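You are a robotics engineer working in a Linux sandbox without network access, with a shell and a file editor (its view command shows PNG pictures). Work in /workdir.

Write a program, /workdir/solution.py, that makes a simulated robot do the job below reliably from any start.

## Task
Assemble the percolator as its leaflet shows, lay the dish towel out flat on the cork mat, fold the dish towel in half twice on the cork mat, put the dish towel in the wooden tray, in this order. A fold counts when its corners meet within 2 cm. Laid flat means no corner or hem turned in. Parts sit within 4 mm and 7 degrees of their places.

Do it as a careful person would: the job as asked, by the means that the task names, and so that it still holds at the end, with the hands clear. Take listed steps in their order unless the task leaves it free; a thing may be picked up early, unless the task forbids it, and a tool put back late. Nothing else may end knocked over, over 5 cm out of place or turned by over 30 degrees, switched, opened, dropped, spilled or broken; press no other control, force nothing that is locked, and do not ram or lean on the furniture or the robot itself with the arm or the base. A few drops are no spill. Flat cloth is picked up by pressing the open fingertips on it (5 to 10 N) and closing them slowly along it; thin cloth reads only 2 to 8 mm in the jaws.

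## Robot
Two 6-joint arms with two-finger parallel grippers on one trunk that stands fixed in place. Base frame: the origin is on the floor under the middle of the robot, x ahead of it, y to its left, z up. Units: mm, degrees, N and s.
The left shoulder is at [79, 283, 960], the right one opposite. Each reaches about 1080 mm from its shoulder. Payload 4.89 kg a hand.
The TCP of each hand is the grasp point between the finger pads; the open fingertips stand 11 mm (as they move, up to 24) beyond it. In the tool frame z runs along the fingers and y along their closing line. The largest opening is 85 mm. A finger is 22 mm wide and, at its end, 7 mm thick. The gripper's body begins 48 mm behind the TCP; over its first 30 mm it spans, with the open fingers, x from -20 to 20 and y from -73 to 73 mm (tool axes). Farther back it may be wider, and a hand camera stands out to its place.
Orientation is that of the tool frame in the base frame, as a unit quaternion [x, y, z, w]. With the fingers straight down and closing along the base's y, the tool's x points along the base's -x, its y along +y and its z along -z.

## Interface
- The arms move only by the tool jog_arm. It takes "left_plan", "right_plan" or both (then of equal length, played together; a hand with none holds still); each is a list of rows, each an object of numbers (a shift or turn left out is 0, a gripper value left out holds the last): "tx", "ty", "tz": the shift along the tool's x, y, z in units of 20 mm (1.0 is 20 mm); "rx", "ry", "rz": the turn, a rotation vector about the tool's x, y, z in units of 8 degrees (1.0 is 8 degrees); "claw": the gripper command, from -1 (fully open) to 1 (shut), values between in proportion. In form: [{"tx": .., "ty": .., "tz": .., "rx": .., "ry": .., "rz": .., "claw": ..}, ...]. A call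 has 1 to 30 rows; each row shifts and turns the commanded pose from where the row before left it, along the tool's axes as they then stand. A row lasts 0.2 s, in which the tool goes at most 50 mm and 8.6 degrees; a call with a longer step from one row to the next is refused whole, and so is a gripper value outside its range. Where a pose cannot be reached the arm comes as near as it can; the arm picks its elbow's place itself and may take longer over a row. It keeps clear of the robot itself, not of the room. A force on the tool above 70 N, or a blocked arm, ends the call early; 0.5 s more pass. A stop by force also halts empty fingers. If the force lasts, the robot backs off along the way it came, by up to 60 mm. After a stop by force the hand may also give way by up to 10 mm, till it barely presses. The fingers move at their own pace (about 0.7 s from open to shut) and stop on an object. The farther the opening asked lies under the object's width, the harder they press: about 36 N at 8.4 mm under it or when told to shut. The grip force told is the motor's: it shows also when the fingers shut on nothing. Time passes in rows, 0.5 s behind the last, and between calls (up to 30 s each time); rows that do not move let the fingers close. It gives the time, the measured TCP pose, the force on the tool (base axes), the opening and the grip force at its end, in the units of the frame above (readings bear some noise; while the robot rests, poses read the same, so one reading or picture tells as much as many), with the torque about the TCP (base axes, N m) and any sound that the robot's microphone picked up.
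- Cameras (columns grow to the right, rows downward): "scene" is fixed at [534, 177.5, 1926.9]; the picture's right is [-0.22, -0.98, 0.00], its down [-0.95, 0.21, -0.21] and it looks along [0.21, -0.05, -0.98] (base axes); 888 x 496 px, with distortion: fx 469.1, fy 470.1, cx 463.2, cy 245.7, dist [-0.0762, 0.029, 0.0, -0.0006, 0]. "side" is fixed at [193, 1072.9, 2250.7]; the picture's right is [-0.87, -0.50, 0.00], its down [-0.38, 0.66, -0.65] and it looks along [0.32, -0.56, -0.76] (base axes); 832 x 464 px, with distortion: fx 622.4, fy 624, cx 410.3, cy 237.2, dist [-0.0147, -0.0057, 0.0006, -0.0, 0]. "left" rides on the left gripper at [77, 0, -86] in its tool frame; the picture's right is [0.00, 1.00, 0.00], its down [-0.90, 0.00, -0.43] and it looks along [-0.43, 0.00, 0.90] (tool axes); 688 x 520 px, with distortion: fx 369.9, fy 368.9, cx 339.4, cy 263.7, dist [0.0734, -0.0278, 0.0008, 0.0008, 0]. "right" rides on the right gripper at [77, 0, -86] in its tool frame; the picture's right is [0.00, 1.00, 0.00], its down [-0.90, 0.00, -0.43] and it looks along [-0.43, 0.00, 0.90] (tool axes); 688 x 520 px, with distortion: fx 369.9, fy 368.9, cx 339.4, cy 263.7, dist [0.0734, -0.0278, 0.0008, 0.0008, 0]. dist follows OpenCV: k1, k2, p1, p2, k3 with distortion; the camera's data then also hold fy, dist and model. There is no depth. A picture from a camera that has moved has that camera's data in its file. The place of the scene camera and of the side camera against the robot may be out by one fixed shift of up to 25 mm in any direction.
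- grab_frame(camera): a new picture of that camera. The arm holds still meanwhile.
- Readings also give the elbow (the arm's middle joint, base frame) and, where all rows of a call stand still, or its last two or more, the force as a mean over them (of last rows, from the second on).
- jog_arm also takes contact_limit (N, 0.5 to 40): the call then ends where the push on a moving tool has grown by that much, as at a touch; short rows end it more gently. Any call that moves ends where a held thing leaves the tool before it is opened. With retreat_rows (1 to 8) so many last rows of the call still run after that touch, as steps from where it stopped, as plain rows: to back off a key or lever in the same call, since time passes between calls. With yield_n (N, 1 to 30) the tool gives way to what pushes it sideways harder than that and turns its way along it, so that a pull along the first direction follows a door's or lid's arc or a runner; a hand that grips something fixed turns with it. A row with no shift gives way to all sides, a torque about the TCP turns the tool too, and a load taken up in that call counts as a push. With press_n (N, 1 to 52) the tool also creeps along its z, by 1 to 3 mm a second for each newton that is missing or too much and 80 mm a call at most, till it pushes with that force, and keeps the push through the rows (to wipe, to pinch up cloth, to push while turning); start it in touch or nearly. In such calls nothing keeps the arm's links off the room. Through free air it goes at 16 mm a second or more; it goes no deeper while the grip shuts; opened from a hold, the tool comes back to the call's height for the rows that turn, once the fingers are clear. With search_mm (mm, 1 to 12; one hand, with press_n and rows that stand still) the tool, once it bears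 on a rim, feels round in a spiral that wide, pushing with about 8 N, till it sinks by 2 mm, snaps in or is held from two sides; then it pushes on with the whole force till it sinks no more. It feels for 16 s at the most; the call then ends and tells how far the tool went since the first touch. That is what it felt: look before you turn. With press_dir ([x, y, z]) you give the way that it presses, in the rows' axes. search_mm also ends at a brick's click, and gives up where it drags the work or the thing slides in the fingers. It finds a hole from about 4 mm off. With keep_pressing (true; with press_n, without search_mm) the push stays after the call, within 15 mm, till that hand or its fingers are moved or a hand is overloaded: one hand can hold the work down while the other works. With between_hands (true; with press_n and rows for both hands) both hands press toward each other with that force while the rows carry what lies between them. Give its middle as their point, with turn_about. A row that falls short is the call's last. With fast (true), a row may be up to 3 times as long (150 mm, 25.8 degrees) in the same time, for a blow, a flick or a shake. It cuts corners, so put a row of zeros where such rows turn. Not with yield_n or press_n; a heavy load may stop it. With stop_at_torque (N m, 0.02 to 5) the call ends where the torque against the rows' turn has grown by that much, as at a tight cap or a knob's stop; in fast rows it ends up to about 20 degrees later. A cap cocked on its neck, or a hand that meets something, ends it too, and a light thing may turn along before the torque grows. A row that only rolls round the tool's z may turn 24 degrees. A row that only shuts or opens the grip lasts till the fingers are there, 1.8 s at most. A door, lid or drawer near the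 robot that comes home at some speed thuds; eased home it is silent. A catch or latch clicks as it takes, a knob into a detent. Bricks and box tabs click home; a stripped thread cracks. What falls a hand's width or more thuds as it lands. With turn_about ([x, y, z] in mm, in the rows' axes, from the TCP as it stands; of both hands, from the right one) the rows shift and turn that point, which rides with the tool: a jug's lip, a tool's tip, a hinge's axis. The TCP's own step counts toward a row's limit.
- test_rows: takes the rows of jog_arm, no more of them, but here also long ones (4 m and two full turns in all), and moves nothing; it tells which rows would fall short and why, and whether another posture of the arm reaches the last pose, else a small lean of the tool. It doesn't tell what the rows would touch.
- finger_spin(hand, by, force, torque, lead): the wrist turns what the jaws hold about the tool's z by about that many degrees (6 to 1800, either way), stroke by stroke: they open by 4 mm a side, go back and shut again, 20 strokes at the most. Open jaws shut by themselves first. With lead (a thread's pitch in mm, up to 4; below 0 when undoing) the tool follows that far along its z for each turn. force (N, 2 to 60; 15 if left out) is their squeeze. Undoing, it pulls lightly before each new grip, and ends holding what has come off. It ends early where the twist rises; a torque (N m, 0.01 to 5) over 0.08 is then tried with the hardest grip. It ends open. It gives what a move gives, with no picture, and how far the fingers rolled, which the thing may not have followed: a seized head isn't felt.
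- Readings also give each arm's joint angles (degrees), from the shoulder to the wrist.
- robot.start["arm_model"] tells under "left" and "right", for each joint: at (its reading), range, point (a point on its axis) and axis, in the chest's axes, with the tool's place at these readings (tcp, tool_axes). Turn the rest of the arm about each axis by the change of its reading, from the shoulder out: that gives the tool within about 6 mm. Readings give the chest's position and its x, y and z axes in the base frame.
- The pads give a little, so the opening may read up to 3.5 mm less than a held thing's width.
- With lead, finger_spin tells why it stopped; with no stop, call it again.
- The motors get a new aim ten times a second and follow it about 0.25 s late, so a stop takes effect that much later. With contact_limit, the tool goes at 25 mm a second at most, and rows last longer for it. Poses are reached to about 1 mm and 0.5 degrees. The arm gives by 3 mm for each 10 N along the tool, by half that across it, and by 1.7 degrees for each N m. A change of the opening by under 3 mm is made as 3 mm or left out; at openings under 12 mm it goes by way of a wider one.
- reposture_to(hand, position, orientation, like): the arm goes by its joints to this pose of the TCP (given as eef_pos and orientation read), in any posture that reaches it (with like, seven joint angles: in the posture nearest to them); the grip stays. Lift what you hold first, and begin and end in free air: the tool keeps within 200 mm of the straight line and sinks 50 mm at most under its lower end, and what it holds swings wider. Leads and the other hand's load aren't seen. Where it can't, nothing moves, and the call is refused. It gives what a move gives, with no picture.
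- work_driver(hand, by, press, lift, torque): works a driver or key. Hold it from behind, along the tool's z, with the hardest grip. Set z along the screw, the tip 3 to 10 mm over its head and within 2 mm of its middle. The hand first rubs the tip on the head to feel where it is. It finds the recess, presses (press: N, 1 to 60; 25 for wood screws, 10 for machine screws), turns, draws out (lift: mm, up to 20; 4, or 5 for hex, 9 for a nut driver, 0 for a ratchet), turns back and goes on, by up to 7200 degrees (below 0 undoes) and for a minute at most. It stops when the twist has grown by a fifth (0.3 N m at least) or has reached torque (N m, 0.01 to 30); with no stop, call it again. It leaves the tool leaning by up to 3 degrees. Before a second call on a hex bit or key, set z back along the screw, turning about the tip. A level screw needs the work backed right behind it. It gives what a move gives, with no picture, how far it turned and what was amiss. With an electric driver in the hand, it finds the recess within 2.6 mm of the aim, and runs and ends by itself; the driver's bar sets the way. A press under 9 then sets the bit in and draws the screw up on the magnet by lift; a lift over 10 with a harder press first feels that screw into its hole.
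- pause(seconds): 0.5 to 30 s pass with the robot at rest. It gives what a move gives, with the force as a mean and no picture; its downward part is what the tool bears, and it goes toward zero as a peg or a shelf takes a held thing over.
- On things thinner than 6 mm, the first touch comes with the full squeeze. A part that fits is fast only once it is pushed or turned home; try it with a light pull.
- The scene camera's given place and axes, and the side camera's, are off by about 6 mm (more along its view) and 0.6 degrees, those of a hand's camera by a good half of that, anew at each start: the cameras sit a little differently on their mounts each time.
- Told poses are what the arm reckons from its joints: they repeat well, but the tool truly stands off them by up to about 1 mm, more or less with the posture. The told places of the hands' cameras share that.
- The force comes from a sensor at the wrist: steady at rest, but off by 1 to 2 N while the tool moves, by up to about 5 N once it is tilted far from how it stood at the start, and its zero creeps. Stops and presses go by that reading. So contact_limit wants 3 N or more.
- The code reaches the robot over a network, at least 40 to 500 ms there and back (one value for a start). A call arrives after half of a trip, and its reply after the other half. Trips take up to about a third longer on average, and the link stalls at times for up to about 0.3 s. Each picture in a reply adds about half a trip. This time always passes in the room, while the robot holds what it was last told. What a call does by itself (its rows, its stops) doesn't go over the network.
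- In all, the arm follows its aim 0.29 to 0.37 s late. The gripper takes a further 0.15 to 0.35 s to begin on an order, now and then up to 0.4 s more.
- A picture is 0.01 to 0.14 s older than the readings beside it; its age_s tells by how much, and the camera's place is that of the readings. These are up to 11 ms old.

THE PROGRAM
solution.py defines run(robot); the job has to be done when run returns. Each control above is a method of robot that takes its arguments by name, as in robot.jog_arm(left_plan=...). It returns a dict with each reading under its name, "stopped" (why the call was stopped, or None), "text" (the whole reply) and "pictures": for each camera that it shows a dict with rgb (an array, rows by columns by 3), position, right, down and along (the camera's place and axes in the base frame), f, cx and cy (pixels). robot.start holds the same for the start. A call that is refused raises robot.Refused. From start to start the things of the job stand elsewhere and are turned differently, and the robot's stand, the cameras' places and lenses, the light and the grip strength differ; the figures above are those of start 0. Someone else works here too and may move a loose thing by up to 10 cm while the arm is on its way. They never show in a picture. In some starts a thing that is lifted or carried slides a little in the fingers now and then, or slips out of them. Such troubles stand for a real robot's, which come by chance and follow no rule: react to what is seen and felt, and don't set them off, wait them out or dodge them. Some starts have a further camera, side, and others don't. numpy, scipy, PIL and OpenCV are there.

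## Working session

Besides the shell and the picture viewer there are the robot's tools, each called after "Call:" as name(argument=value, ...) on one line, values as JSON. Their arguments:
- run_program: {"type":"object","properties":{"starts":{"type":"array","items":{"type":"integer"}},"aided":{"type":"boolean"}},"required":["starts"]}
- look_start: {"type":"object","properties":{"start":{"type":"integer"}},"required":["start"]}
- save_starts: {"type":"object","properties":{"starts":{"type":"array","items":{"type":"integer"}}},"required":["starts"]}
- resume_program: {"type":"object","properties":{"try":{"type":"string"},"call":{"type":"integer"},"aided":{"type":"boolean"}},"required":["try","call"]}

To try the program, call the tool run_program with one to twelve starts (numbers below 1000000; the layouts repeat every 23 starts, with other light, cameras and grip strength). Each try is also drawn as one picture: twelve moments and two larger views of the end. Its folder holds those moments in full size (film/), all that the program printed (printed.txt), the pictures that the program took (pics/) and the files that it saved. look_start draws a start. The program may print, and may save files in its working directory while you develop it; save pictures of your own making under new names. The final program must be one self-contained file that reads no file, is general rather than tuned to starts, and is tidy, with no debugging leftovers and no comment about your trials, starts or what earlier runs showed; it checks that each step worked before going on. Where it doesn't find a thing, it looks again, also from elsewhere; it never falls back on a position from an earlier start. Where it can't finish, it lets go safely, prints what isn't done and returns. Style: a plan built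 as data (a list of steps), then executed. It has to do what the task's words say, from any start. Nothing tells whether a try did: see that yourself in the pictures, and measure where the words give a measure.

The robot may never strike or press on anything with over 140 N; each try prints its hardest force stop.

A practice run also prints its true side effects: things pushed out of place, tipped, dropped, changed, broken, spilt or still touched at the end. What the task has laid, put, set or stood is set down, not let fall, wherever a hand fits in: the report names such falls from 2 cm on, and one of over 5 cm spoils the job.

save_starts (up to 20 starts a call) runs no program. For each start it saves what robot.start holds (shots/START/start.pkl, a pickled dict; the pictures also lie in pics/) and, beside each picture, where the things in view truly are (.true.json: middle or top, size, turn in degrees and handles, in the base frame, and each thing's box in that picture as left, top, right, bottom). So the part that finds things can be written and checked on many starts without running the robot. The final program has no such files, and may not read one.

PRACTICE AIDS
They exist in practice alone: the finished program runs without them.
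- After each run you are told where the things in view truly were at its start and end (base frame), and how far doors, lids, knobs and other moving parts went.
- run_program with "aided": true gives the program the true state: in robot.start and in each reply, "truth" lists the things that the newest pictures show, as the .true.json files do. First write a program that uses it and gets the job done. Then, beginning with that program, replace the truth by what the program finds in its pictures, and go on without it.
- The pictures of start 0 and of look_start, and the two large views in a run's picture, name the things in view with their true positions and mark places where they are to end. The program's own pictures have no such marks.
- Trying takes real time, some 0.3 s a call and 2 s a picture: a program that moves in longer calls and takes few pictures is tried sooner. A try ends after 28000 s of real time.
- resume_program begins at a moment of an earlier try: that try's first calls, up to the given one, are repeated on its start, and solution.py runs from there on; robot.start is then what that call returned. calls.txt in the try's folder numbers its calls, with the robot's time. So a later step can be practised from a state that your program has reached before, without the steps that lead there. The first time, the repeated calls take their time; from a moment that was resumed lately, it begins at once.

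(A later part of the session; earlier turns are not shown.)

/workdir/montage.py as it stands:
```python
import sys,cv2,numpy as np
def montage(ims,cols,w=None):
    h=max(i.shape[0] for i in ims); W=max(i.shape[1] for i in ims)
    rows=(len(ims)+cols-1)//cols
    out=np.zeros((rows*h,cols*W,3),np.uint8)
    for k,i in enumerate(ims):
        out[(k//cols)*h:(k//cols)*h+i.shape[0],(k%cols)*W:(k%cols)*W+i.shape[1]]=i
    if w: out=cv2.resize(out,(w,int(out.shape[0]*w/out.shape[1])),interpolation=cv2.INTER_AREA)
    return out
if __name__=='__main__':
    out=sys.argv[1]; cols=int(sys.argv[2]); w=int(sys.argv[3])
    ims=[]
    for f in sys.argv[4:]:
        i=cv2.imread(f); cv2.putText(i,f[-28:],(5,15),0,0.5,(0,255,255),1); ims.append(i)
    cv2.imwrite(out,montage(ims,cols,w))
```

View /workdir/v/m.png

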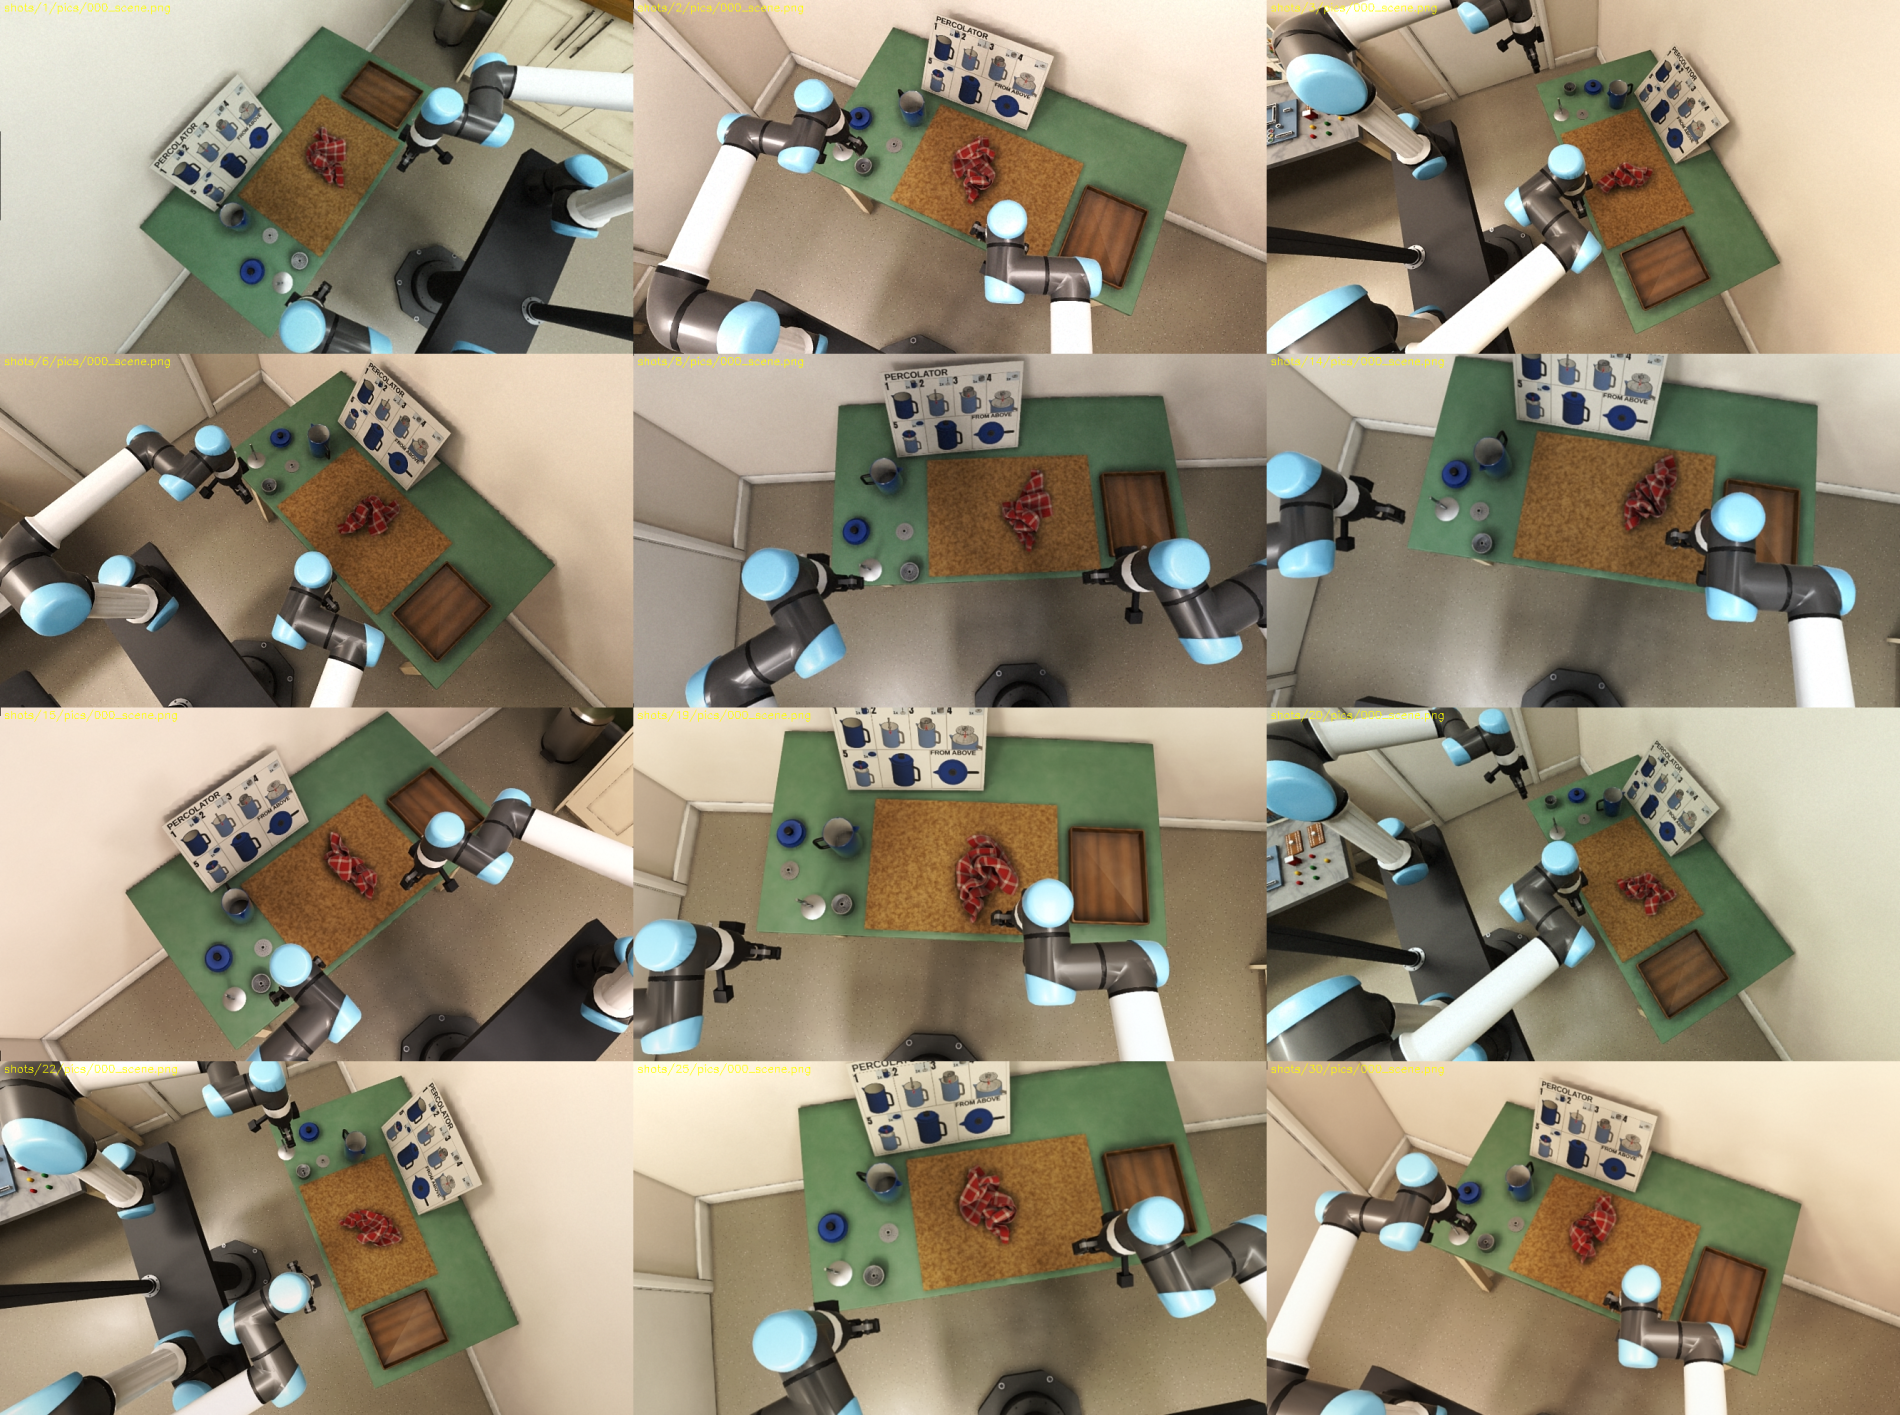

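View /workdir/v/leaf.png

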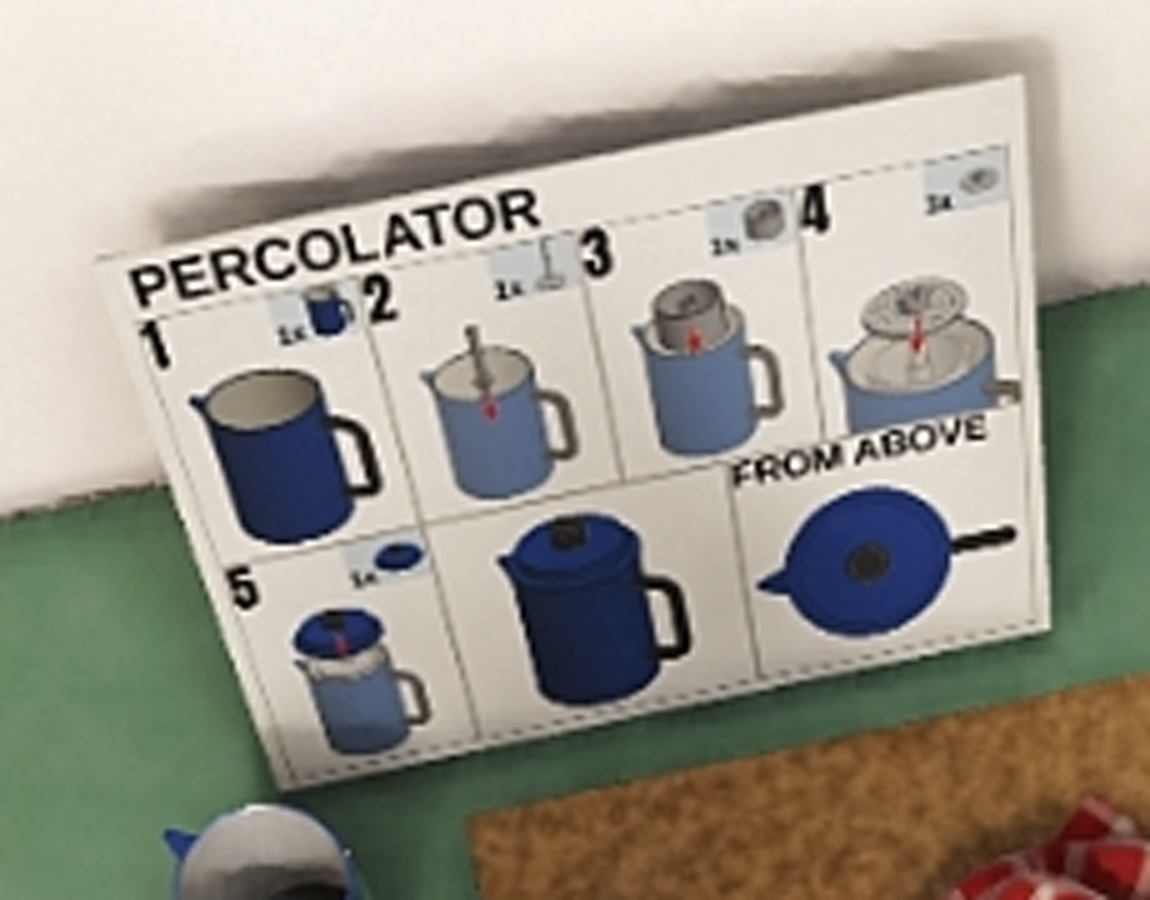

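```bash
cd /workdir; mkdir -p src; cat > src/base0.py <<'E'
import numpy as np, cv2, time, pickle
from scipy.spatial.transform import Rotation as Rot, Slerp

DOWN = np.array([[-1., 0, 0], [0, 1, 0], [0, 0, -1]])
def rz(d): return Rot.from_euler('z', d, degrees=True).as_matrix()
def ry(d): return Rot.from_euler('y', d, degrees=True).as_matrix()
def rx(d): return Rot.from_euler('x', d, degrees=True).as_matrix()
def down(yaw=0, pitch=0): return rz(yaw) @ DOWN @ ry(pitch)
def claw(w): return float(np.clip(1 - 2 * w / 85.0, -1, 1))

class Bot:
    def __init__(s, robot):
        s.r = robot; s.last = robot.start; s.n = 0
    def pos(s, h): return np.array(s.last[h + '_eef_pos'], float)
    def rot(s, h): return Rot.from_quat(s.last[h + '_orientation']).as_matrix()
    def rows(s, p0, R0, p1, R1, n):
        out = []
        rv = Rot.from_matrix(R0.T @ R1).as_rotvec()
        for k in range(n):
            Rk = R0 @ Rot.from_rotvec(rv * k / n).as_matrix()
            t = Rk.T @ (p1 - p0) / n / 20
            r = np.degrees(rv) / n / 8
            out.append(dict(tx=t[0], ty=t[1], tz=t[2], rx=r[0], ry=r[1], rz=r[2]))
        return [{k: float(v) for k, v in r.items()} for r in out]
    def move(s, step=45, tail=0, opts={}, **goals):
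        n = 1; G = {}
        for h, g in goals.items():
            p = s.pos(h) if g[0] is None else np.array(g[0], float)
            R = s.rot(h) if g[1] is None else g[1]
            G[h] = (p, R, g[2] if len(g) > 2 else None)
            n = max(n, int(np.ceil(np.linalg.norm(p - s.pos(h)) / step)), int(np.ceil(np.degrees(Rot.from_matrix(s.rot(h).T @ R).magnitude()) / 8.3)))
        P = {}
        for h, (p, R, w) in G.items():
            P[h + '_plan'] = s.rows(s.pos(h), s.rot(h), p, R, n) + [dict(tx=0.0) for _ in range(tail)]
            if w is not None: P[h + '_plan'][0]['claw'] = claw(w)
        for i in range(0, n + tail, 30):
            t = time.time()
            s.last = s.r.jog_arm(**{k: v[i:i + 30] for k, v in P.items()}, **opts)
            s.say('move', time.time() - t)
        return s.last
    def say(s, what, dt=0):
        L = s.last
        print(what, 'real %.1f' % dt, 't', L['time_s'], 'stop', L['stopped'], list(L.get('pictures', {})), *[f"{h[0]}:{L[h+'_eef_pos']} F{L[h+'_ft_force']} w{L[h+'_width']} g{L[h+'_grasp_force']}" for h in ('left', 'right')], flush=True)
    def grip(s, **ws):
        t = time.time()
        s.last = s.r.jog_arm(**{h + '_plan': [dict(claw=claw(w))] for h, w in ws.items()})
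        s.say('grip', time.time() - t)
    def pic(s, cam):
        t = time.time()
        r = s.r.grab_frame(camera=cam)
        print('pic', cam, '%.1f' % (time.time() - t), flush=True)
        s.lastpic = r
        return r['pictures'][cam]
E
cat > src/e1.py <<'E'
def run(robot):
    b = Bot(robot)
    T = {t['name']: t for t in (robot.start['truth'] if isinstance(robot.start['truth'], list) else robot.start['truth']['things'])}
    print(robot.start['truth'])
    b.move(left=([700, 350, 1050], down()), right=([600, -350, 1050], down()))
    print(b.last['text']); print(b.last.keys())
    b.pic('left'); print(b.lastpic['text'], b.lastpic.keys())
    for name in ['coffee basket', 'spreader plate', 'pump stem', 'coffee pot lid', 'coffee pot']:
        c = np.array(T[name]['centre']); top = T[name]['foot_top_z'][1]
        b.move(left=([c[0], c[1], 950], down()))
        b.move(left=([c[0] + (30 if name != 'coffee pot' else 0), c[1], max(top + 35, 0)], down(0, 0)))
        b.pic('left')
        b.move(left=([c[0], c[1], 950], down()))
    b.move(left=([600, 350, 950], down()))
    b.move(left=([560, 400, 850], down(0, -40)))
    b.pic('left')
    b.move(left=([560, 400, 1000], down(0, 0)))
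    c = np.array(T['dish towel']['centre'])
    b.move(right=([c[0], c[1], 950], down()))
    b.pic('right')
    p = np.array(T['dish towel']['own_corners'][0])
    d = c - p; d[2] = 0; d /= np.linalg.norm(d)
    p = p + 15 * d
    b.move(right=([p[0], p[1], 820], down(), 50))
    b.pic('right')
    b.move(right=([p[0], p[1], 740], down()), opts=dict(contact_limit=5))
    b.grip(right=0)
    b.pic('right')
    b.move(right=([p[0], p[1], 1250], down()))
    print(b.last['truth'])
    b.pic('scene'); b.pic('side'); b.pic('right')
    print(b.lastpic['truth'])
E
cat src/base0.py src/e1.py > solution.py
```

```text
(no output)
```

Call:
run_program(starts=[0], aided=true)

```text
start 0: the program ran to its end; ended at 42 s after 37 calls; force stops 0; side effects: none; picture: runs/003_start0/film.png
truly, at the start (base frame, mm): coffee pot middle [943.0, 353.0, 797.0], turned -134.0 degrees; pump stem middle [707.0, 452.0, 804.0], turned -167.0 degrees; coffee basket middle [647.0, 350.0, 758.0], turned 124.0 degrees; spreader plate middle [749.0, 311.0, 746.0], turned 102.0 degrees; coffee pot lid middle [830.0, 506.0, 759.0], turned 168.0 degrees; dish towel middle [829.0, 22.0, 765.0], its own corners [[726.0, 111.0, 750.0], [790.0, 33.0, 745.0], [949.0, -56.0, 747.0], [806.0, -34.0, 760.0]], 20% lying open; cork mat top [810.0, -10.0, 744.0], turned -90.0 degrees; wooden tray top [790.0, -433.0, 746.0], turned -90.0 degrees
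truly, at the end (base frame, mm): coffee pot middle [943.0, 353.0, 797.0], turned -134.0 degrees; pump stem middle [707.0, 452.0, 804.0], turned -167.0 degrees; coffee basket middle [668.0, 313.0, 758.0], turned 123.0 degrees; spreader plate middle [749.0, 311.0, 746.0], turned 102.0 degrees; coffee pot lid middle [830.0, 506.0, 759.0], turned 168.0 degrees; dish towel middle [826.0, 30.0, 762.0], its own corners [[723.0, 136.0, 745.0], [784.0, 47.0, 745.0], [949.0, -56.0, 747.0], [808.0, -45.0, 745.0]], 21% lying open; cork mat top [810.0, -10.0, 744.0], turned -90.0 degrees; wooden tray top [790.0, -433.0, 746.0], turned -90.0 degrees
738.4, 101.3, 1053.7] F[-1.1, -0.6, -0.1] w0.0 g28.7
[{'name': 'coffee pot', 'centre': [943.0, 353.0, 797.0], 'size': [143.0, 86.0, 115.0], 'yaw': -134.0, 'tilt': 0, 'foot_top_z': [740.0, 855.0]}, {'name': 'pump stem', 'centre': [707.0, 452.0, 804.0], 'size': [74.0, 74.0, 128.0], 'yaw': -167.0, 'tilt': 0, 'foot_top_z': [740.0, 868.0]}, {'name': 'coffee basket', 'centre': [668.0, 313.0, 758.0], 'size': [58.0, 58.0, 36.0], 'yaw': 123.0, 'tilt': 0, 'foot_top_z': [740.0, 776.0]}, {'name': 'spreader plate', 'centre': [749.0, 311.0, 746.0], 'size': [58.0, 58.0, 12.0], 'yaw': 102.0, 'tilt': 0, 'foot_top_z': [740.0, 752.0]}, {'name': 'coffee pot lid', 'centre': [830.0, 506.0, 759.0], 'size': [90.0, 90.0, 39.0], 'yaw': 168.0, 'tilt': 0, 'foot_top_z': [740.0, 779.0]}, {'name': 'dish towel', 'centre': [826.0, 30.0, 762.0], 'corners': [[909.0, -83.0, 758.0], [949.0, -56.0, 747.0], [723.0, 136.0, 745.0], [702.0, 78.0, 758.0]], 'top_z': 812.0, 'own_corners': [[723.0, 136.0, 745.0], [784.0, 47.0, 745.0], [949.0, -56.0, 747.0], [808.0, -45.0, 745.0]], 'lies_open': 0.21}, {'name': 'cork mat', 'top': [810.0, -10.0, 744.0], 'size': [560.0, 400.0], 'yaw':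 -90.0}, {'name': 'wooden tray', 'top': [790.0, -433.0, 746.0], 'size': [210.0, 270.0], 'yaw': -90.0}]
pic scene 1.4
pic side 1.1
pic right 1.1
[{'name': 'coffee pot', 'centre': [943.0, 353.0, 797.0], 'size': [143.0, 86.0, 115.0], 'yaw': -134.0, 'tilt': 0, 'foot_top_z': [740.0, 855.0]}, {'name': 'pump stem', 'centre': [707.0, 452.0, 804.0], 'size': [74.0, 74.0, 128.0], 'yaw': -167.0, 'tilt': 0, 'foot_top_z': [740.0, 868.0]}, {'name': 'coffee basket', 'centre': [668.0, 313.0, 758.0], 'size': [58.0, 58.0, 36.0], 'yaw': 123.0, 'tilt': 0, 'foot_top_z': [740.0, 776.0]}, {'name': 'spreader plate', 'centre': [749.0, 311.0, 746.0], 'size': [58.0, 58.0, 12.0], 'yaw': 102.0, 'tilt': 0, 'foot_top_z': [740.0, 752.0]}, {'name': 'coffee pot lid', 'centre': [830.0, 506.0, 759.0], 'size': [90.0, 90.0, 39.0], 'yaw': 168.0, 'tilt': 0, 'foot_top_z': [740.0, 779.0]}, {'name': 'dish towel', 'centre': [826.0, 30.0, 762.0], 'corners': [[909.0, -83.0, 758.0], [949.0, -56.0, 747.0], [723.0, 136.0, 745.0], [702.0, 78.0, 758.0]], 'top_z': 812.0, 'own_corners': [[723.0, 136.0, 745.0], [784.0, 47.0, 745.0], [949.0, -56.0, 747.0], [808.0, -45.0, 745.0]], 'lies_open': 0.21}, {'name': 'cork mat', 'top': [810.0, -10.0, 744.0], 'size': [560.0, 400.0], 'yaw': -90.0}, {'name': 'wooden tray', 'top': [790.0, -433.0, 746.0], 'size': [210.0, 270.0], 'yaw': -90.0}]
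```

```bash
cd /workdir; ls runs/003_start0 runs/003_start0/pics | head -60; grep -v "^\[{" runs/003_start0/printed.txt | cut -c1-230; cat runs/003_start0/calls.txt | head -8
```

```text
runs/003_start0:
calls.txt
film
film.png
pics
printed.txt
solution.py

runs/003_start0/pics:
000_left.json
000_left.png
000_right.json
000_right.png
000_scene.json
000_scene.png
000_side.json
000_side.png
002_left.json
002_left.png
006_left.json
006_left.png
010_left.json
010_left.png
015_left.json
015_left.png
020_left.json
020_left.png
025_left.json
025_left.png
030_left.json
030_left.png
033_right.json
033_right.png
036_right.json
036_right.png
040_right.json
040_right.png
042_scene.json
042_scene.png
043_side.json
043_side.png
044_right.json
044_right.png
move real 1.9 t 2.1 stop None [] l:[699.5, 349.9, 1049.7] F[-0.3, 0.5, 0.2] w85.3 g0.2 r:[600.0, -350.2, 1049.7] F[1.4, 0.0, -0.4] w85.3 g0.0
time_s: 2.1
left_eef_pos: [699.5, 349.9, 1049.7]
left_orientation: [0.0, 1.0, 0.0, -0.001]
left_ft_force: [-0.3, 0.5, 0.2]
left_moment: [-0.1, -0.04, -0.01]
left_width: 85.3
left_grasp_force: 0.2
left_joint angles: [-5.8, 19.7, 0.0, 80.3, 100.0, 90.0, -5.8]
left_elbow: [203.0, 427.0, 1360.0]
right_eef_pos: [600.0, -350.2, 1049.7]
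right_orientation: [0.0, 1.0, 0.001, 0.0]
right_ft_force: [1.4, 0.0, -0.4]
right_moment: [-0.01, 0.19, 0.0]
right_width: 85.3
right_grasp_force: 0.0
right_joint angles: [-6.9, 6.2, 0.0, 97.1, 103.4, 89.9, -6.9]
right_elbow: [107.1, -419.0, 1381.9]
left joints allow a turn about the tool's z of: [170.0, -180.0]
right joints allow a turn about the tool's z of: [180.0, -160.0]
chest position: [0.2, -0.0, 959.9]
chest axes: [[1.0, -0.0002, -0.0001], [0.0002, 1.0, 0.0], [0.0001, 0.0, 1.0]]
dict_keys(['stopped', 'text', 'time_s', 'left_eef_pos', 'left_orientation', 'left_ft_force', 'left_moment', 'left_width', 'left_grasp_force', 'left_joint angles', 'left_elbow', 'right_eef_pos', 'right_orientation', 'right_ft_force
pic left 1.4
taken dict_keys(['stopped', 'text', 'taken', 'truth', 'pictures'])
move real 1.0 t 3.5 stop None [] l:[647.0, 350.7, 950.8] F[-0.1, -0.4, 0.5] w85.3 g0.1 r:[599.7, -349.6, 1050.0] F[1.0, 0.0, -0.1] w85.3 g0.0
move real 1.3 t 5.0 stop None [] l:[676.6, 349.7, 810.9] F[0.0, 0.4, 0.2] w85.3 g0.0 r:[599.6, -349.8, 1050.1] F[1.1, -0.8, 0.2] w85.3 g0.1
pic left 1.7
move real 1.2 t 6.7 stop None [] l:[647.5, 350.7, 949.5] F[0.1, 0.0, 0.1] w85.3 g0.1 r:[600.0, -349.4, 1049.8] F[0.6, -0.1, 1.0] w85.3 g0.1
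move real 1.1 t 8.1 stop None [] l:[748.3, 310.5, 949.6] F[0.2, 0.2, -0.3] w85.3 g0.2 r:[599.8, -349.8, 1049.9] F[0.1, -0.6, 0.0] w85.3 g0.0
move real 1.3 t 9.8 stop None [] l:[779.4, 311.0, 787.6] F[-0.2, 0.2, 0.4] w85.3 g0.0 r:[599.9, -349.6, 1049.9] F[-0.5, -0.2, 0.5] w85.3 g0.0
pic left 1.2
move real 1.2 t 11.4 stop None [] l:[748.8, 311.3, 949.8] F[-0.4, -0.3, -0.6] w85.3 g0.0 r:[599.9, -349.5, 1049.9] F[0.0, 0.0, 0.0] w85.3 g0.0
move real 2.1 t 12.9 stop None [] l:[706.7, 451.9, 950.7] F[0.4, -0.5, -0.4] w85.3 g0.0 r:[600.0, -349.5, 1049.8] F[0.2, 0.1, 0.7] w85.3 g0.1
move real 1.1 t 14.0 stop None [] l:[737.5, 451.7, 902.4] F[-0.3, -0.6, 0.7] w85.3 g0.0 r:[599.7, -349.9, 1050.0] F[0.0, 0.1, 0.0] w85.3 g0.0
pic left 1.1
move real 1.0 t 15.3 stop None [] l:[706.7, 452.8, 949.6] F[0.1, -0.5, -0.1] w85.3 g0.1 r:[600.0, -349.6, 1049.8] F[0.0, -0.3, 0.1] w85.3 g0.1
move real 1.0 t 16.6 stop None [] l:[830.4, 505.8, 950.9] F[-0.6, -0.1, -0.1] w85.3 g0.1 r:[599.7, -349.9, 1050.0] F[0.3, -0.2, 0.8] w85.3 g0.1
move real 2.2 t 18.1 stop None [] l:[859.9, 505.7, 814.4] F[0.1, 0.9, 0.3] w85.3 g0.1 r:[599.6, -349.9, 1050.0] F[-0.4, -0.5, 0.3] w85.3 g0.0
pic left 1.1
move real 1.2 t 19.7 stop None [] l:[829.9, 506.5, 949.1] F[0.1, 0.1, -0.3] w85.3 g0.1 r:[599.9, -349.6, 1049.9] F[1.0, 0.3, 0.9] w85.3 g0.0
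move real 1.6 t 21.7 stop None [] l:[942.9, 352.5, 950.2] F[0.3, 0.0, 0.4] w85.3 g0.1 r:[599.8, -349.7, 1050.0] F[-0.1, -0.1, -0.1] w85.3 g0.1
move real 1.9 t 22.8 stop None [] l:[943.1, 353.0, 890.5] F[0.1, -0.3, 0.5] w85.3 g0.2 r:[599.8, -349.9, 1049.9] F[-0.3, -0.5, 0.1] w85.3 g0.1
pic left 1.0
move real 1.3 t 24.0 stop None [] l:[943.6, 353.0, 950.0] F[0.7, -0.1, -0.2] w85.3 g0.1 r:[599.9, -349.8, 1049.8] F[-0.5, -0.8, 0.7] w85.3 g0.2
move real 2.4 t 26.4 stop None [] l:[600.0, 350.1, 948.4] F[0.5, -0.3, -0.3] w85.3 g0.2 r:[600.0, -349.8, 1049.8] F[1.0, 0.1, -0.3] w85.3 g0.1
move real 1.5 t 28.1 stop None [] l:[560.0, 400.0, 852.0] F[2.0, -1.3, -0.9] w85.3 g0.0 r:[599.7, -350.0, 1049.9] F[0.2, 0.0, 0.1] w85.3 g0.1
pic left 1.8
move real 2.2 t 30.1 stop None [] l:[560.5, 399.5, 999.6] F[-0.3, 0.1, 0.0] w85.3 g0.0 r:[599.8, -349.9, 1050.0] F[0.4, 0.6, -0.1] w85.3 g0.0
move real 2.7 t 32.9 stop None [] l:[560.8, 399.5, 998.8] F[0.2, -0.5, 0.1] w85.3 g0.2 r:[828.9, 22.5, 948.9] F[0.7, -0.4, 0.1] w85.3 g0.1
pic right 1.3
move real 1.6 t 34.6 stop None [] l:[560.6, 399.5, 998.9] F[0.1, -0.7, 0.2] w85.3 g0.1 r:[737.1, 101.0, 821.4] F[0.2, 0.0, 0.3] w50.3 g0.0
pic right 1.6
move real 7.4 t 37.9 stop stopped in row 2 (right hand): the force on the tool changed by as much as was asked; the commanded pose now lies on the row's line, as far along as the tool got [] l:[560.7, 399.4, 998.9] F[0.1, -0.4, 0.
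grip real 5.2 t 39.6 stop None [] l:[560.6, 399.3, 999.0] F[0.1, -0.3, 0.0] w85.3 g0.0 r:[737.6, 101.3, 771.6] F[-1.3, -0.7, 6.0] w0.0 g29.2
pic right 2.3
move real 4.8 t 42.0 stop None [] l:[560.7, 399.3, 999.0] F[0.0, 0.2, 0.1] w85.3 g0.1 r:[738.4, 101.3, 1053.7] F[-1.1, -0.6, -0.1] w0.0 g28.7
pic scene 1.4
pic side 1.1
pic right 1.1
1 2.1 s jog_arm
2 2.1 s grab_frame
3 3.5 s jog_arm
4 5.0 s jog_arm
5 5.1 s grab_frame
6 6.7 s jog_arm
7 8.1 s jog_arm
8 9.8 s jog_arm
```

```bash
cd /workdir; grep -v "^\[{" runs/003_start0/printed.txt | tail -7 | cut -c1-400; R=runs/003_start0/pics; python3 montage.py v/m.png 3 2064 $R/{006,010,015,020,025,030}_left.png $R/{033,036,040}_right.png
```

```text
move real 7.4 t 37.9 stop stopped in row 2 (right hand): the force on the tool changed by as much as was asked; the commanded pose now lies on the row's line, as far along as the tool got [] l:[560.7, 399.4, 998.9] F[0.1, -0.4, 0.5] w85.3 g0.1 r:[737.7, 101.0, 768.9] F[0.2, 0.1, 2.6] w50.3 g0.1
grip real 5.2 t 39.6 stop None [] l:[560.6, 399.3, 999.0] F[0.1, -0.3, 0.0] w85.3 g0.0 r:[737.6, 101.3, 771.6] F[-1.3, -0.7, 6.0] w0.0 g29.2
pic right 2.3
move real 4.8 t 42.0 stop None [] l:[560.7, 399.3, 999.0] F[0.0, 0.2, 0.1] w85.3 g0.1 r:[738.4, 101.3, 1053.7] F[-1.1, -0.6, -0.1] w0.0 g28.7
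pic scene 1.4
pic side 1.1
pic right 1.1
```

View /workdir/v/m.png

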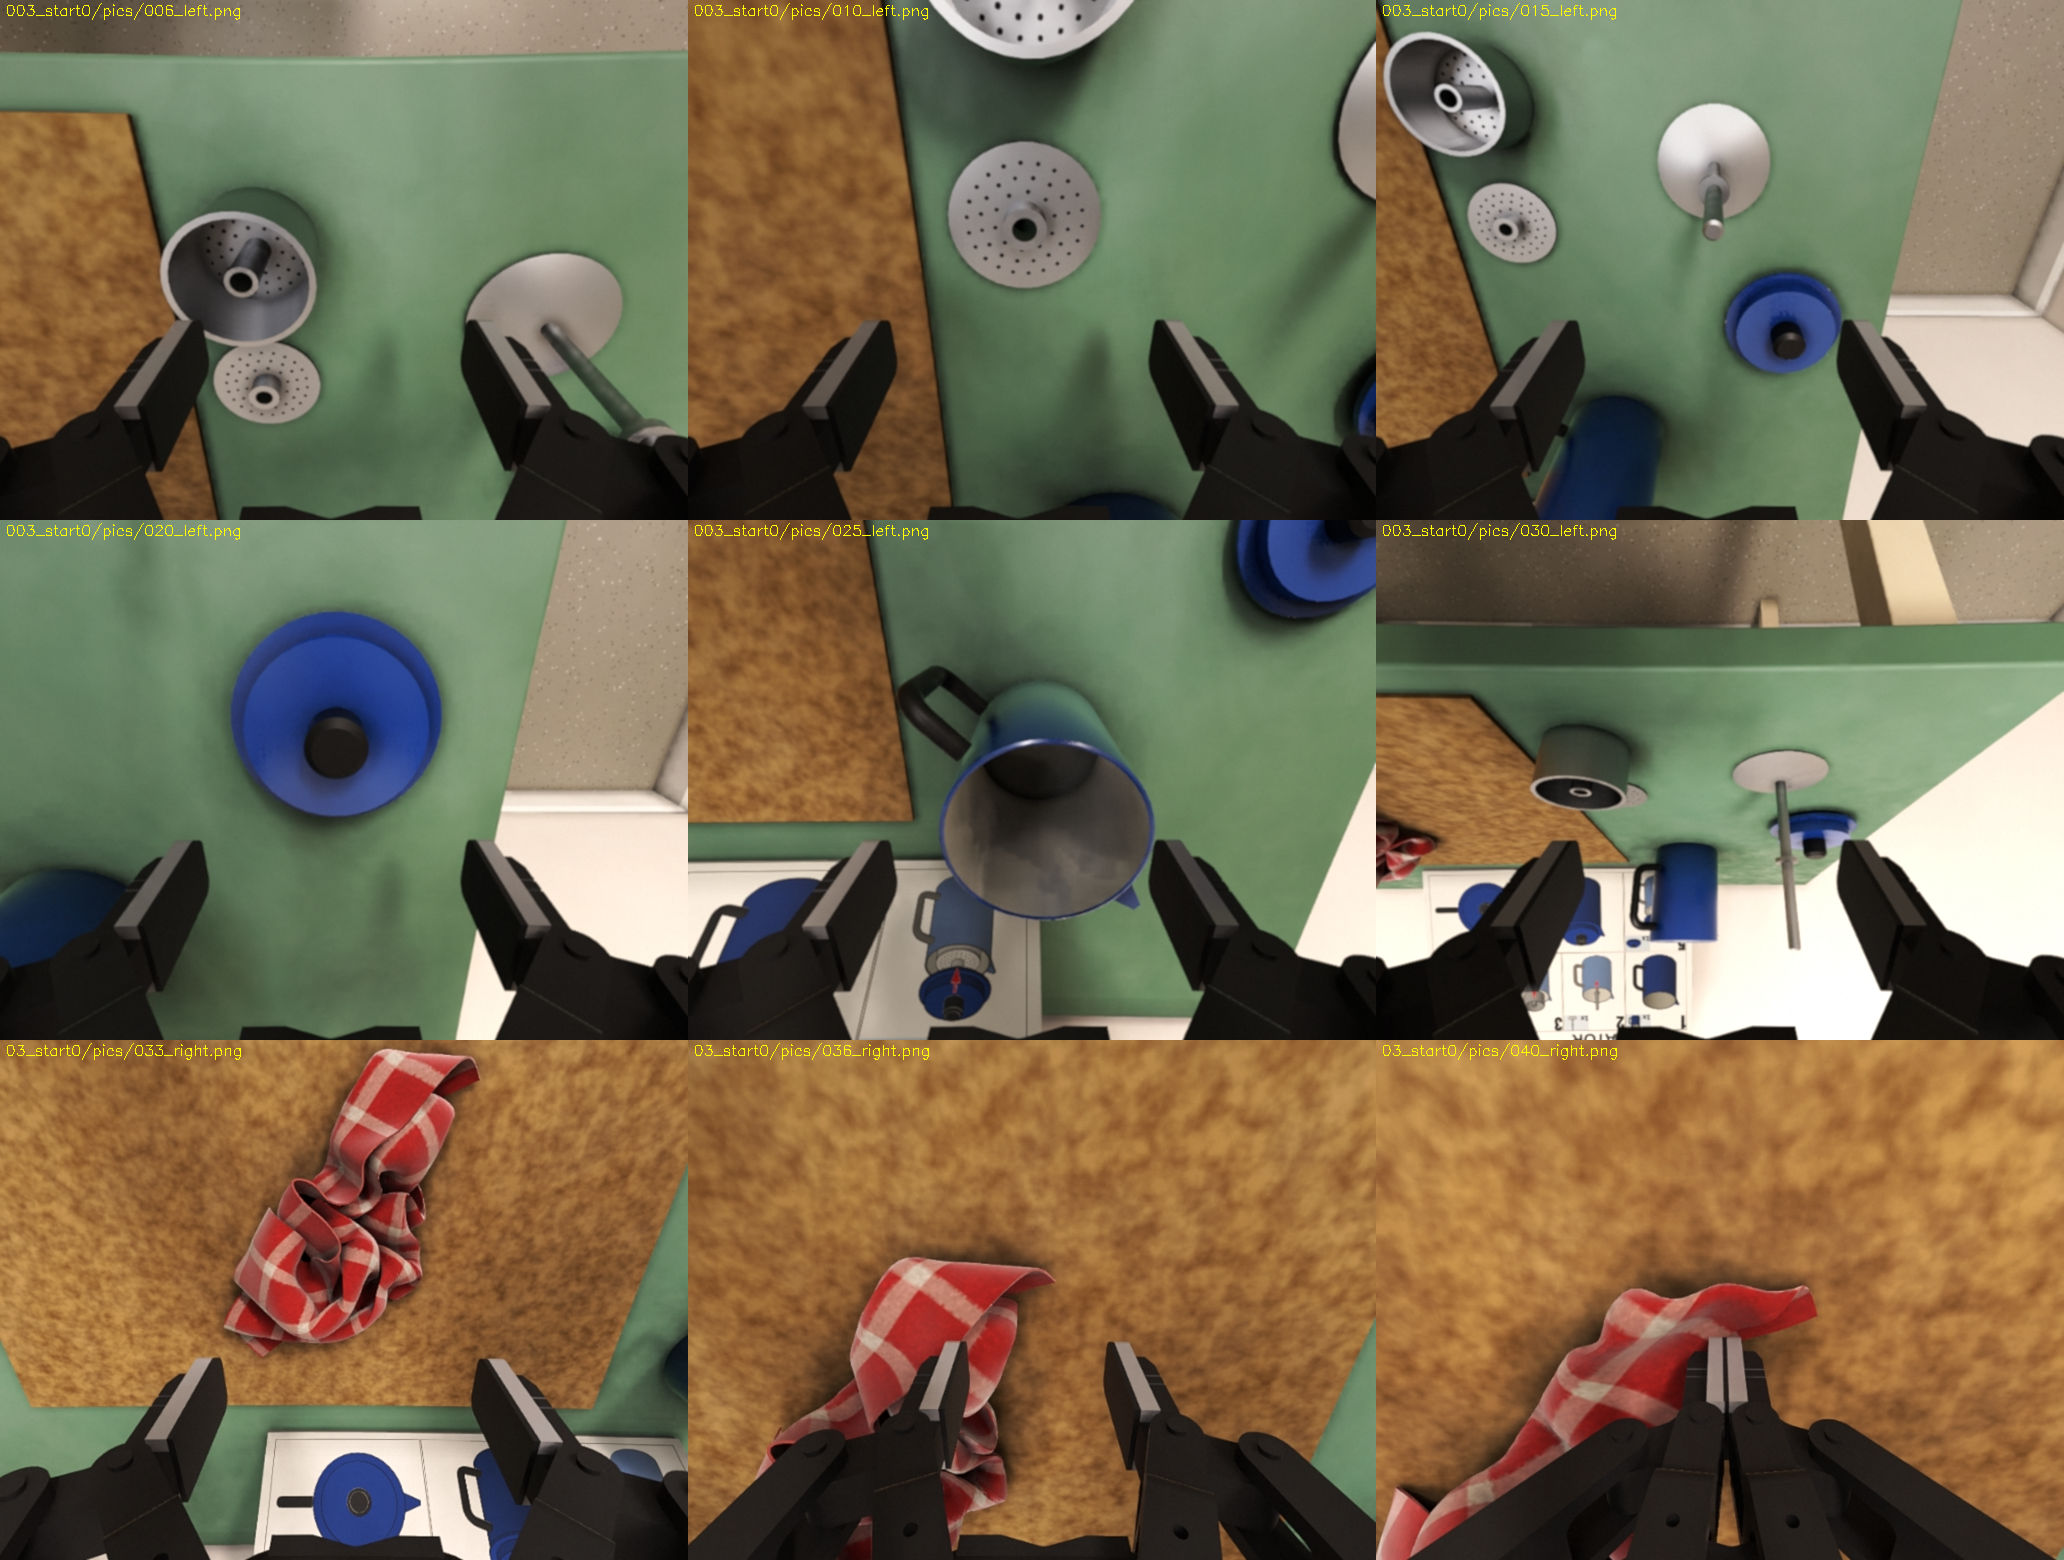

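```bash
cd /workdir; python3 - <<'E'
import re
s=open('src/base0.py').read()
a=s.index('    def say('); b=s.index('    def grip(')
s=s[:a]+'''    def say(s, what, dt=0):
        L = s.last
        st = (L['stopped'] or '')[:70]
        print(s.n, what, 'r%.0f' % dt, 't', L['time_s'], st, *[f"{h[0]}:{np.round(L[h+'_eef_pos']).astype(int).tolist()} F{np.round(L[h+'_ft_force']).astype(int).tolist()} w{L[h+'_width']}" for h in ('left', 'right')], flush=True)
    def towel(s, r=None):
        for t in (r or s.last).get('truth', []):
            if t['name'] == 'dish towel': return t
    def tt(s):
        t = s.towel(); print('   towel', np.array(t['own_corners']).astype(int).tolist(), t.get('lies_open'), t['top_z']); return np.array(t['own_corners'])
    def pinch(s, h, w0, n=6, force=7):
        t = time.time()
        rows = [dict(tx=0.0)] * 3 + [dict(claw=claw(w0 * (1 - (k + 1) / n))) for k in range(n)] + [dict(tx=0.0)] * 2
        s.last = s.r.jog_arm(**{h + '_plan': rows}, press_n=force); s.n += 1
        s.say('pinch', time.time() - t)
'''+s[b:]
s=s.replace("s.say('move',","s.n += 1; s.say('move',").replace("s.say('grip',","s.n += 1; s.say('grip',").replace("print('pic', cam, '%.1f' % (time.time() - t), flush=True)","s.n += 1")
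open('src/base0.py','w').write(s)
E
cat > src/e2.py <<'E'
def run(robot):
    b = Bot(robot)
    b.move(left=([600, 400, 1050], down()), right=([750, 0, 900], down(0)))
    C = b.tt()
    p = np.array([722, 72, 0.])
    b.move(right=([p[0], p[1], 810], down(0, -10), 60))
    b.move(right=([p[0], p[1], 750], None), opts=dict(contact_limit=4))
    b.pinch('right', 60)
    b.pic('right')
    b.move(right=([740, 20, 1000], down(0, -30)))
    b.tt()
    b.move(right=([740, 0, 1280], down(20, -60)), left=([600, 400, 950], rz(-70) @ down(0, -70)))
    b.tt()
    b.pic('scene'); b.pic('side'); b.pic('left'); b.pic('right')
    for k in range(4):
        b.last = robot.pause(seconds=0.5); b.tt()
E
cat src/base0.py src/e2.py > solution.py
```

```text
(no output)
```

Call:
run_program(starts=[0], aided=true)

```text
start 0: the program ran to its end; ended at 21 s after 15 calls; force stops 0; side effects: dish towel is still touched; picture: runs/004_start0/film.png
truly, at the start (base frame, mm): coffee pot middle [943.0, 353.0, 797.0], turned -134.0 degrees; pump stem middle [707.0, 452.0, 804.0], turned -167.0 degrees; coffee basket middle [647.0, 350.0, 758.0], turned 124.0 degrees; spreader plate middle [749.0, 311.0, 746.0], turned 102.0 degrees; coffee pot lid middle [830.0, 506.0, 759.0], turned 168.0 degrees; dish towel middle [829.0, 22.0, 765.0], its own corners [[726.0, 111.0, 750.0], [790.0, 33.0, 745.0], [949.0, -56.0, 747.0], [806.0, -34.0, 760.0]], 20% lying open; cork mat top [810.0, -10.0, 744.0], turned -90.0 degrees; wooden tray top [790.0, -433.0, 746.0], turned -90.0 degrees
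truly, at the end (base frame, mm): coffee pot middle [943.0, 353.0, 797.0], turned -134.0 degrees; pump stem middle [707.0, 452.0, 804.0], turned -167.0 degrees; coffee basket middle [647.0, 350.0, 758.0], turned 124.0 degrees; spreader plate middle [749.0, 311.0, 746.0], turned 102.0 degrees; coffee pot lid middle [830.0, 506.0, 759.0], turned 168.0 degrees; dish towel middle [781.0, 7.0, 1137.0], its own corners [[761.0, 10.0, 1263.0], [779.0, -5.0, 1174.0], [821.0, 56.0, 922.0], [709.0, -33.0, 965.0]], 9% lying open; cork mat top [810.0, -10.0, 744.0], turned -90.0 degrees; wooden tray top [790.0, -433.0, 746.0], turned -90.0 degrees
1 move r3 t 2.1  l:[600, 400, 1050] F[-1, 0, 0] w85.3 r:[749, 0, 900] F[0, 0, 0] w85.3
   towel [[726, 111, 750], [790, 33, 745], [949, -56, 747], [806, -34, 760]] 0.2 812.0
2 move r2 t 3.4  l:[599, 400, 1050] F[0, -1, 0] w85.3 r:[723, 71, 810] F[0, 0, 0] w59.8
3 move r10 t 6.3 stopped in row 2 (right hand): the force on the tool changed by as muc l:[600, 400, 1050] F[0, -1, 0] w85.3 r:[722, 73, 766] F[0, 0, 2] w60.5
4 pinch r25 t 11.2  l:[600, 400, 1050] F[0, 0, 0] w85.3 r:[722, 73, 772] F[1, -3, 8] w4.1
6 move r14 t 13.3  l:[600, 400, 1050] F[0, 0, 0] w85.3 r:[740, 20, 996] F[0, 0, 0] w4.1
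   towel [[752, 22, 971], [742, -12, 883], [928, -15, 747], [872, -114, 745]] 0.15 1008.0
7 move r17 t 16.4  l:[600, 400, 950] F[1, 0, 3] w85.3 r:[740, 0, 1280] F[1, 0, 0] w4.1
   towel [[761, 9, 1264], [783, -6, 1174], [839, 52, 925], [715, -40, 965]] 0.1 1307.0
   towel [[761, 10, 1263], [779, -5, 1174], [813, 60, 922], [709, -35, 965]] 0.09 1306.0
   towel [[761, 10, 1263], [779, -5, 1174], [816, 59, 922], [709, -35, 965]] 0.09 1306.0
   towel [[761, 10, 1263], [779, -5, 1174], [820, 57, 922], [709, -33, 965]] 0.09 1306.0
   towel [[761, 10, 1263], [779, -5, 1174], [822, 56, 922], [709, -33, 965]] 0.09 1306.0
```

```bash
cd /workdir; R=runs/004_start0/pics; ls $R | grep png; python3 montage.py v/m.png 3 1900 $(ls $R/*.png | tail -n +5)
```

```text
000_left.png
000_right.png
000_scene.png
000_side.png
006_right.png
010_scene.png
011_side.png
012_left.png
013_right.png
```

View /workdir/v/m.png

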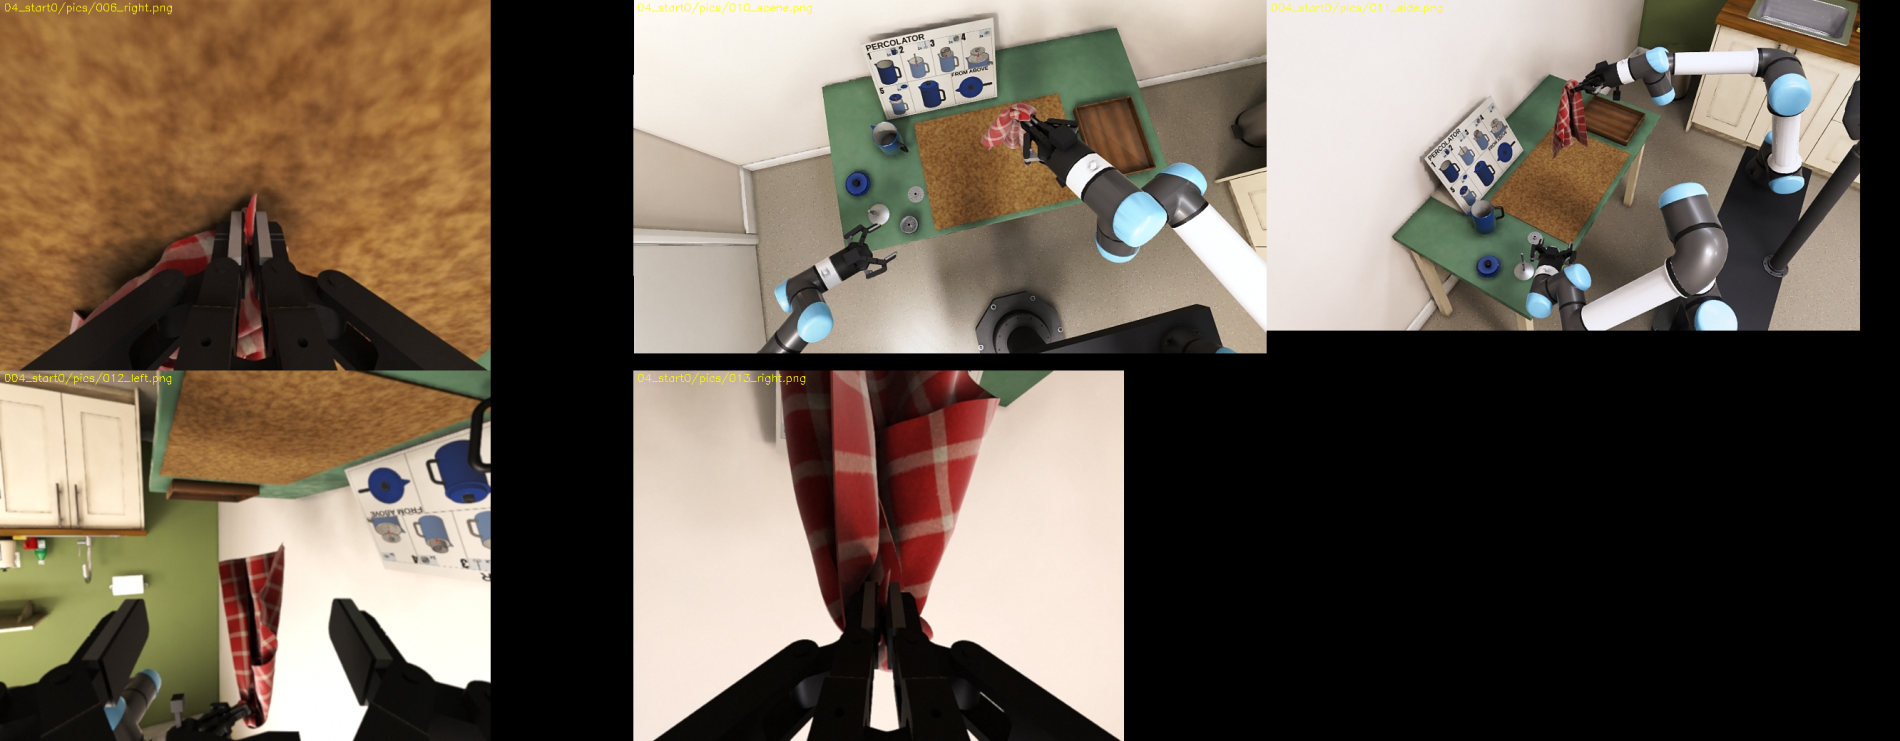

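```bash
cd /workdir; cat > src/e3.py <<'E'
def run(robot):
    b = Bot(robot)
    b.move(left=([700, 250, 930], rz(-60) @ down(0, -70)))
    C = b.tt(); p = C[2] + [0, 0, 14]
    R = rz(-60) @ down(0, -70)
    b.move(left=(p - 60 * R[:, 2], R))
    b.pic('left')
    C = b.tt(); p = C[2] + [0, 0, 14]
    b.move(left=(p - 5 * R[:, 2], R))
    b.pic('left')
    b.grip(left=0)
    b.pic('left'); b.tt()
    b.move(left=([760, 130, 1130], rz(-30) @ down(0, -50)), right=([760, -130, 1130], down(30, -50)))
    b.tt(); b.pic('side')
    b.move(left=([760, 60, 1230], rz(-30) @ down(0, -50)), right=([760, -160, 1000], down(30, -50)))
    b.grip(right=60)
    b.move(right=([600, -300, 1000], down(45, -70)), tail=5)
    b.tt(); b.pic('right'); b.pic('side'); b.pic('left')
E
cat src/base0.py src/e3.py > solution.py
```

```text
(no output)
```

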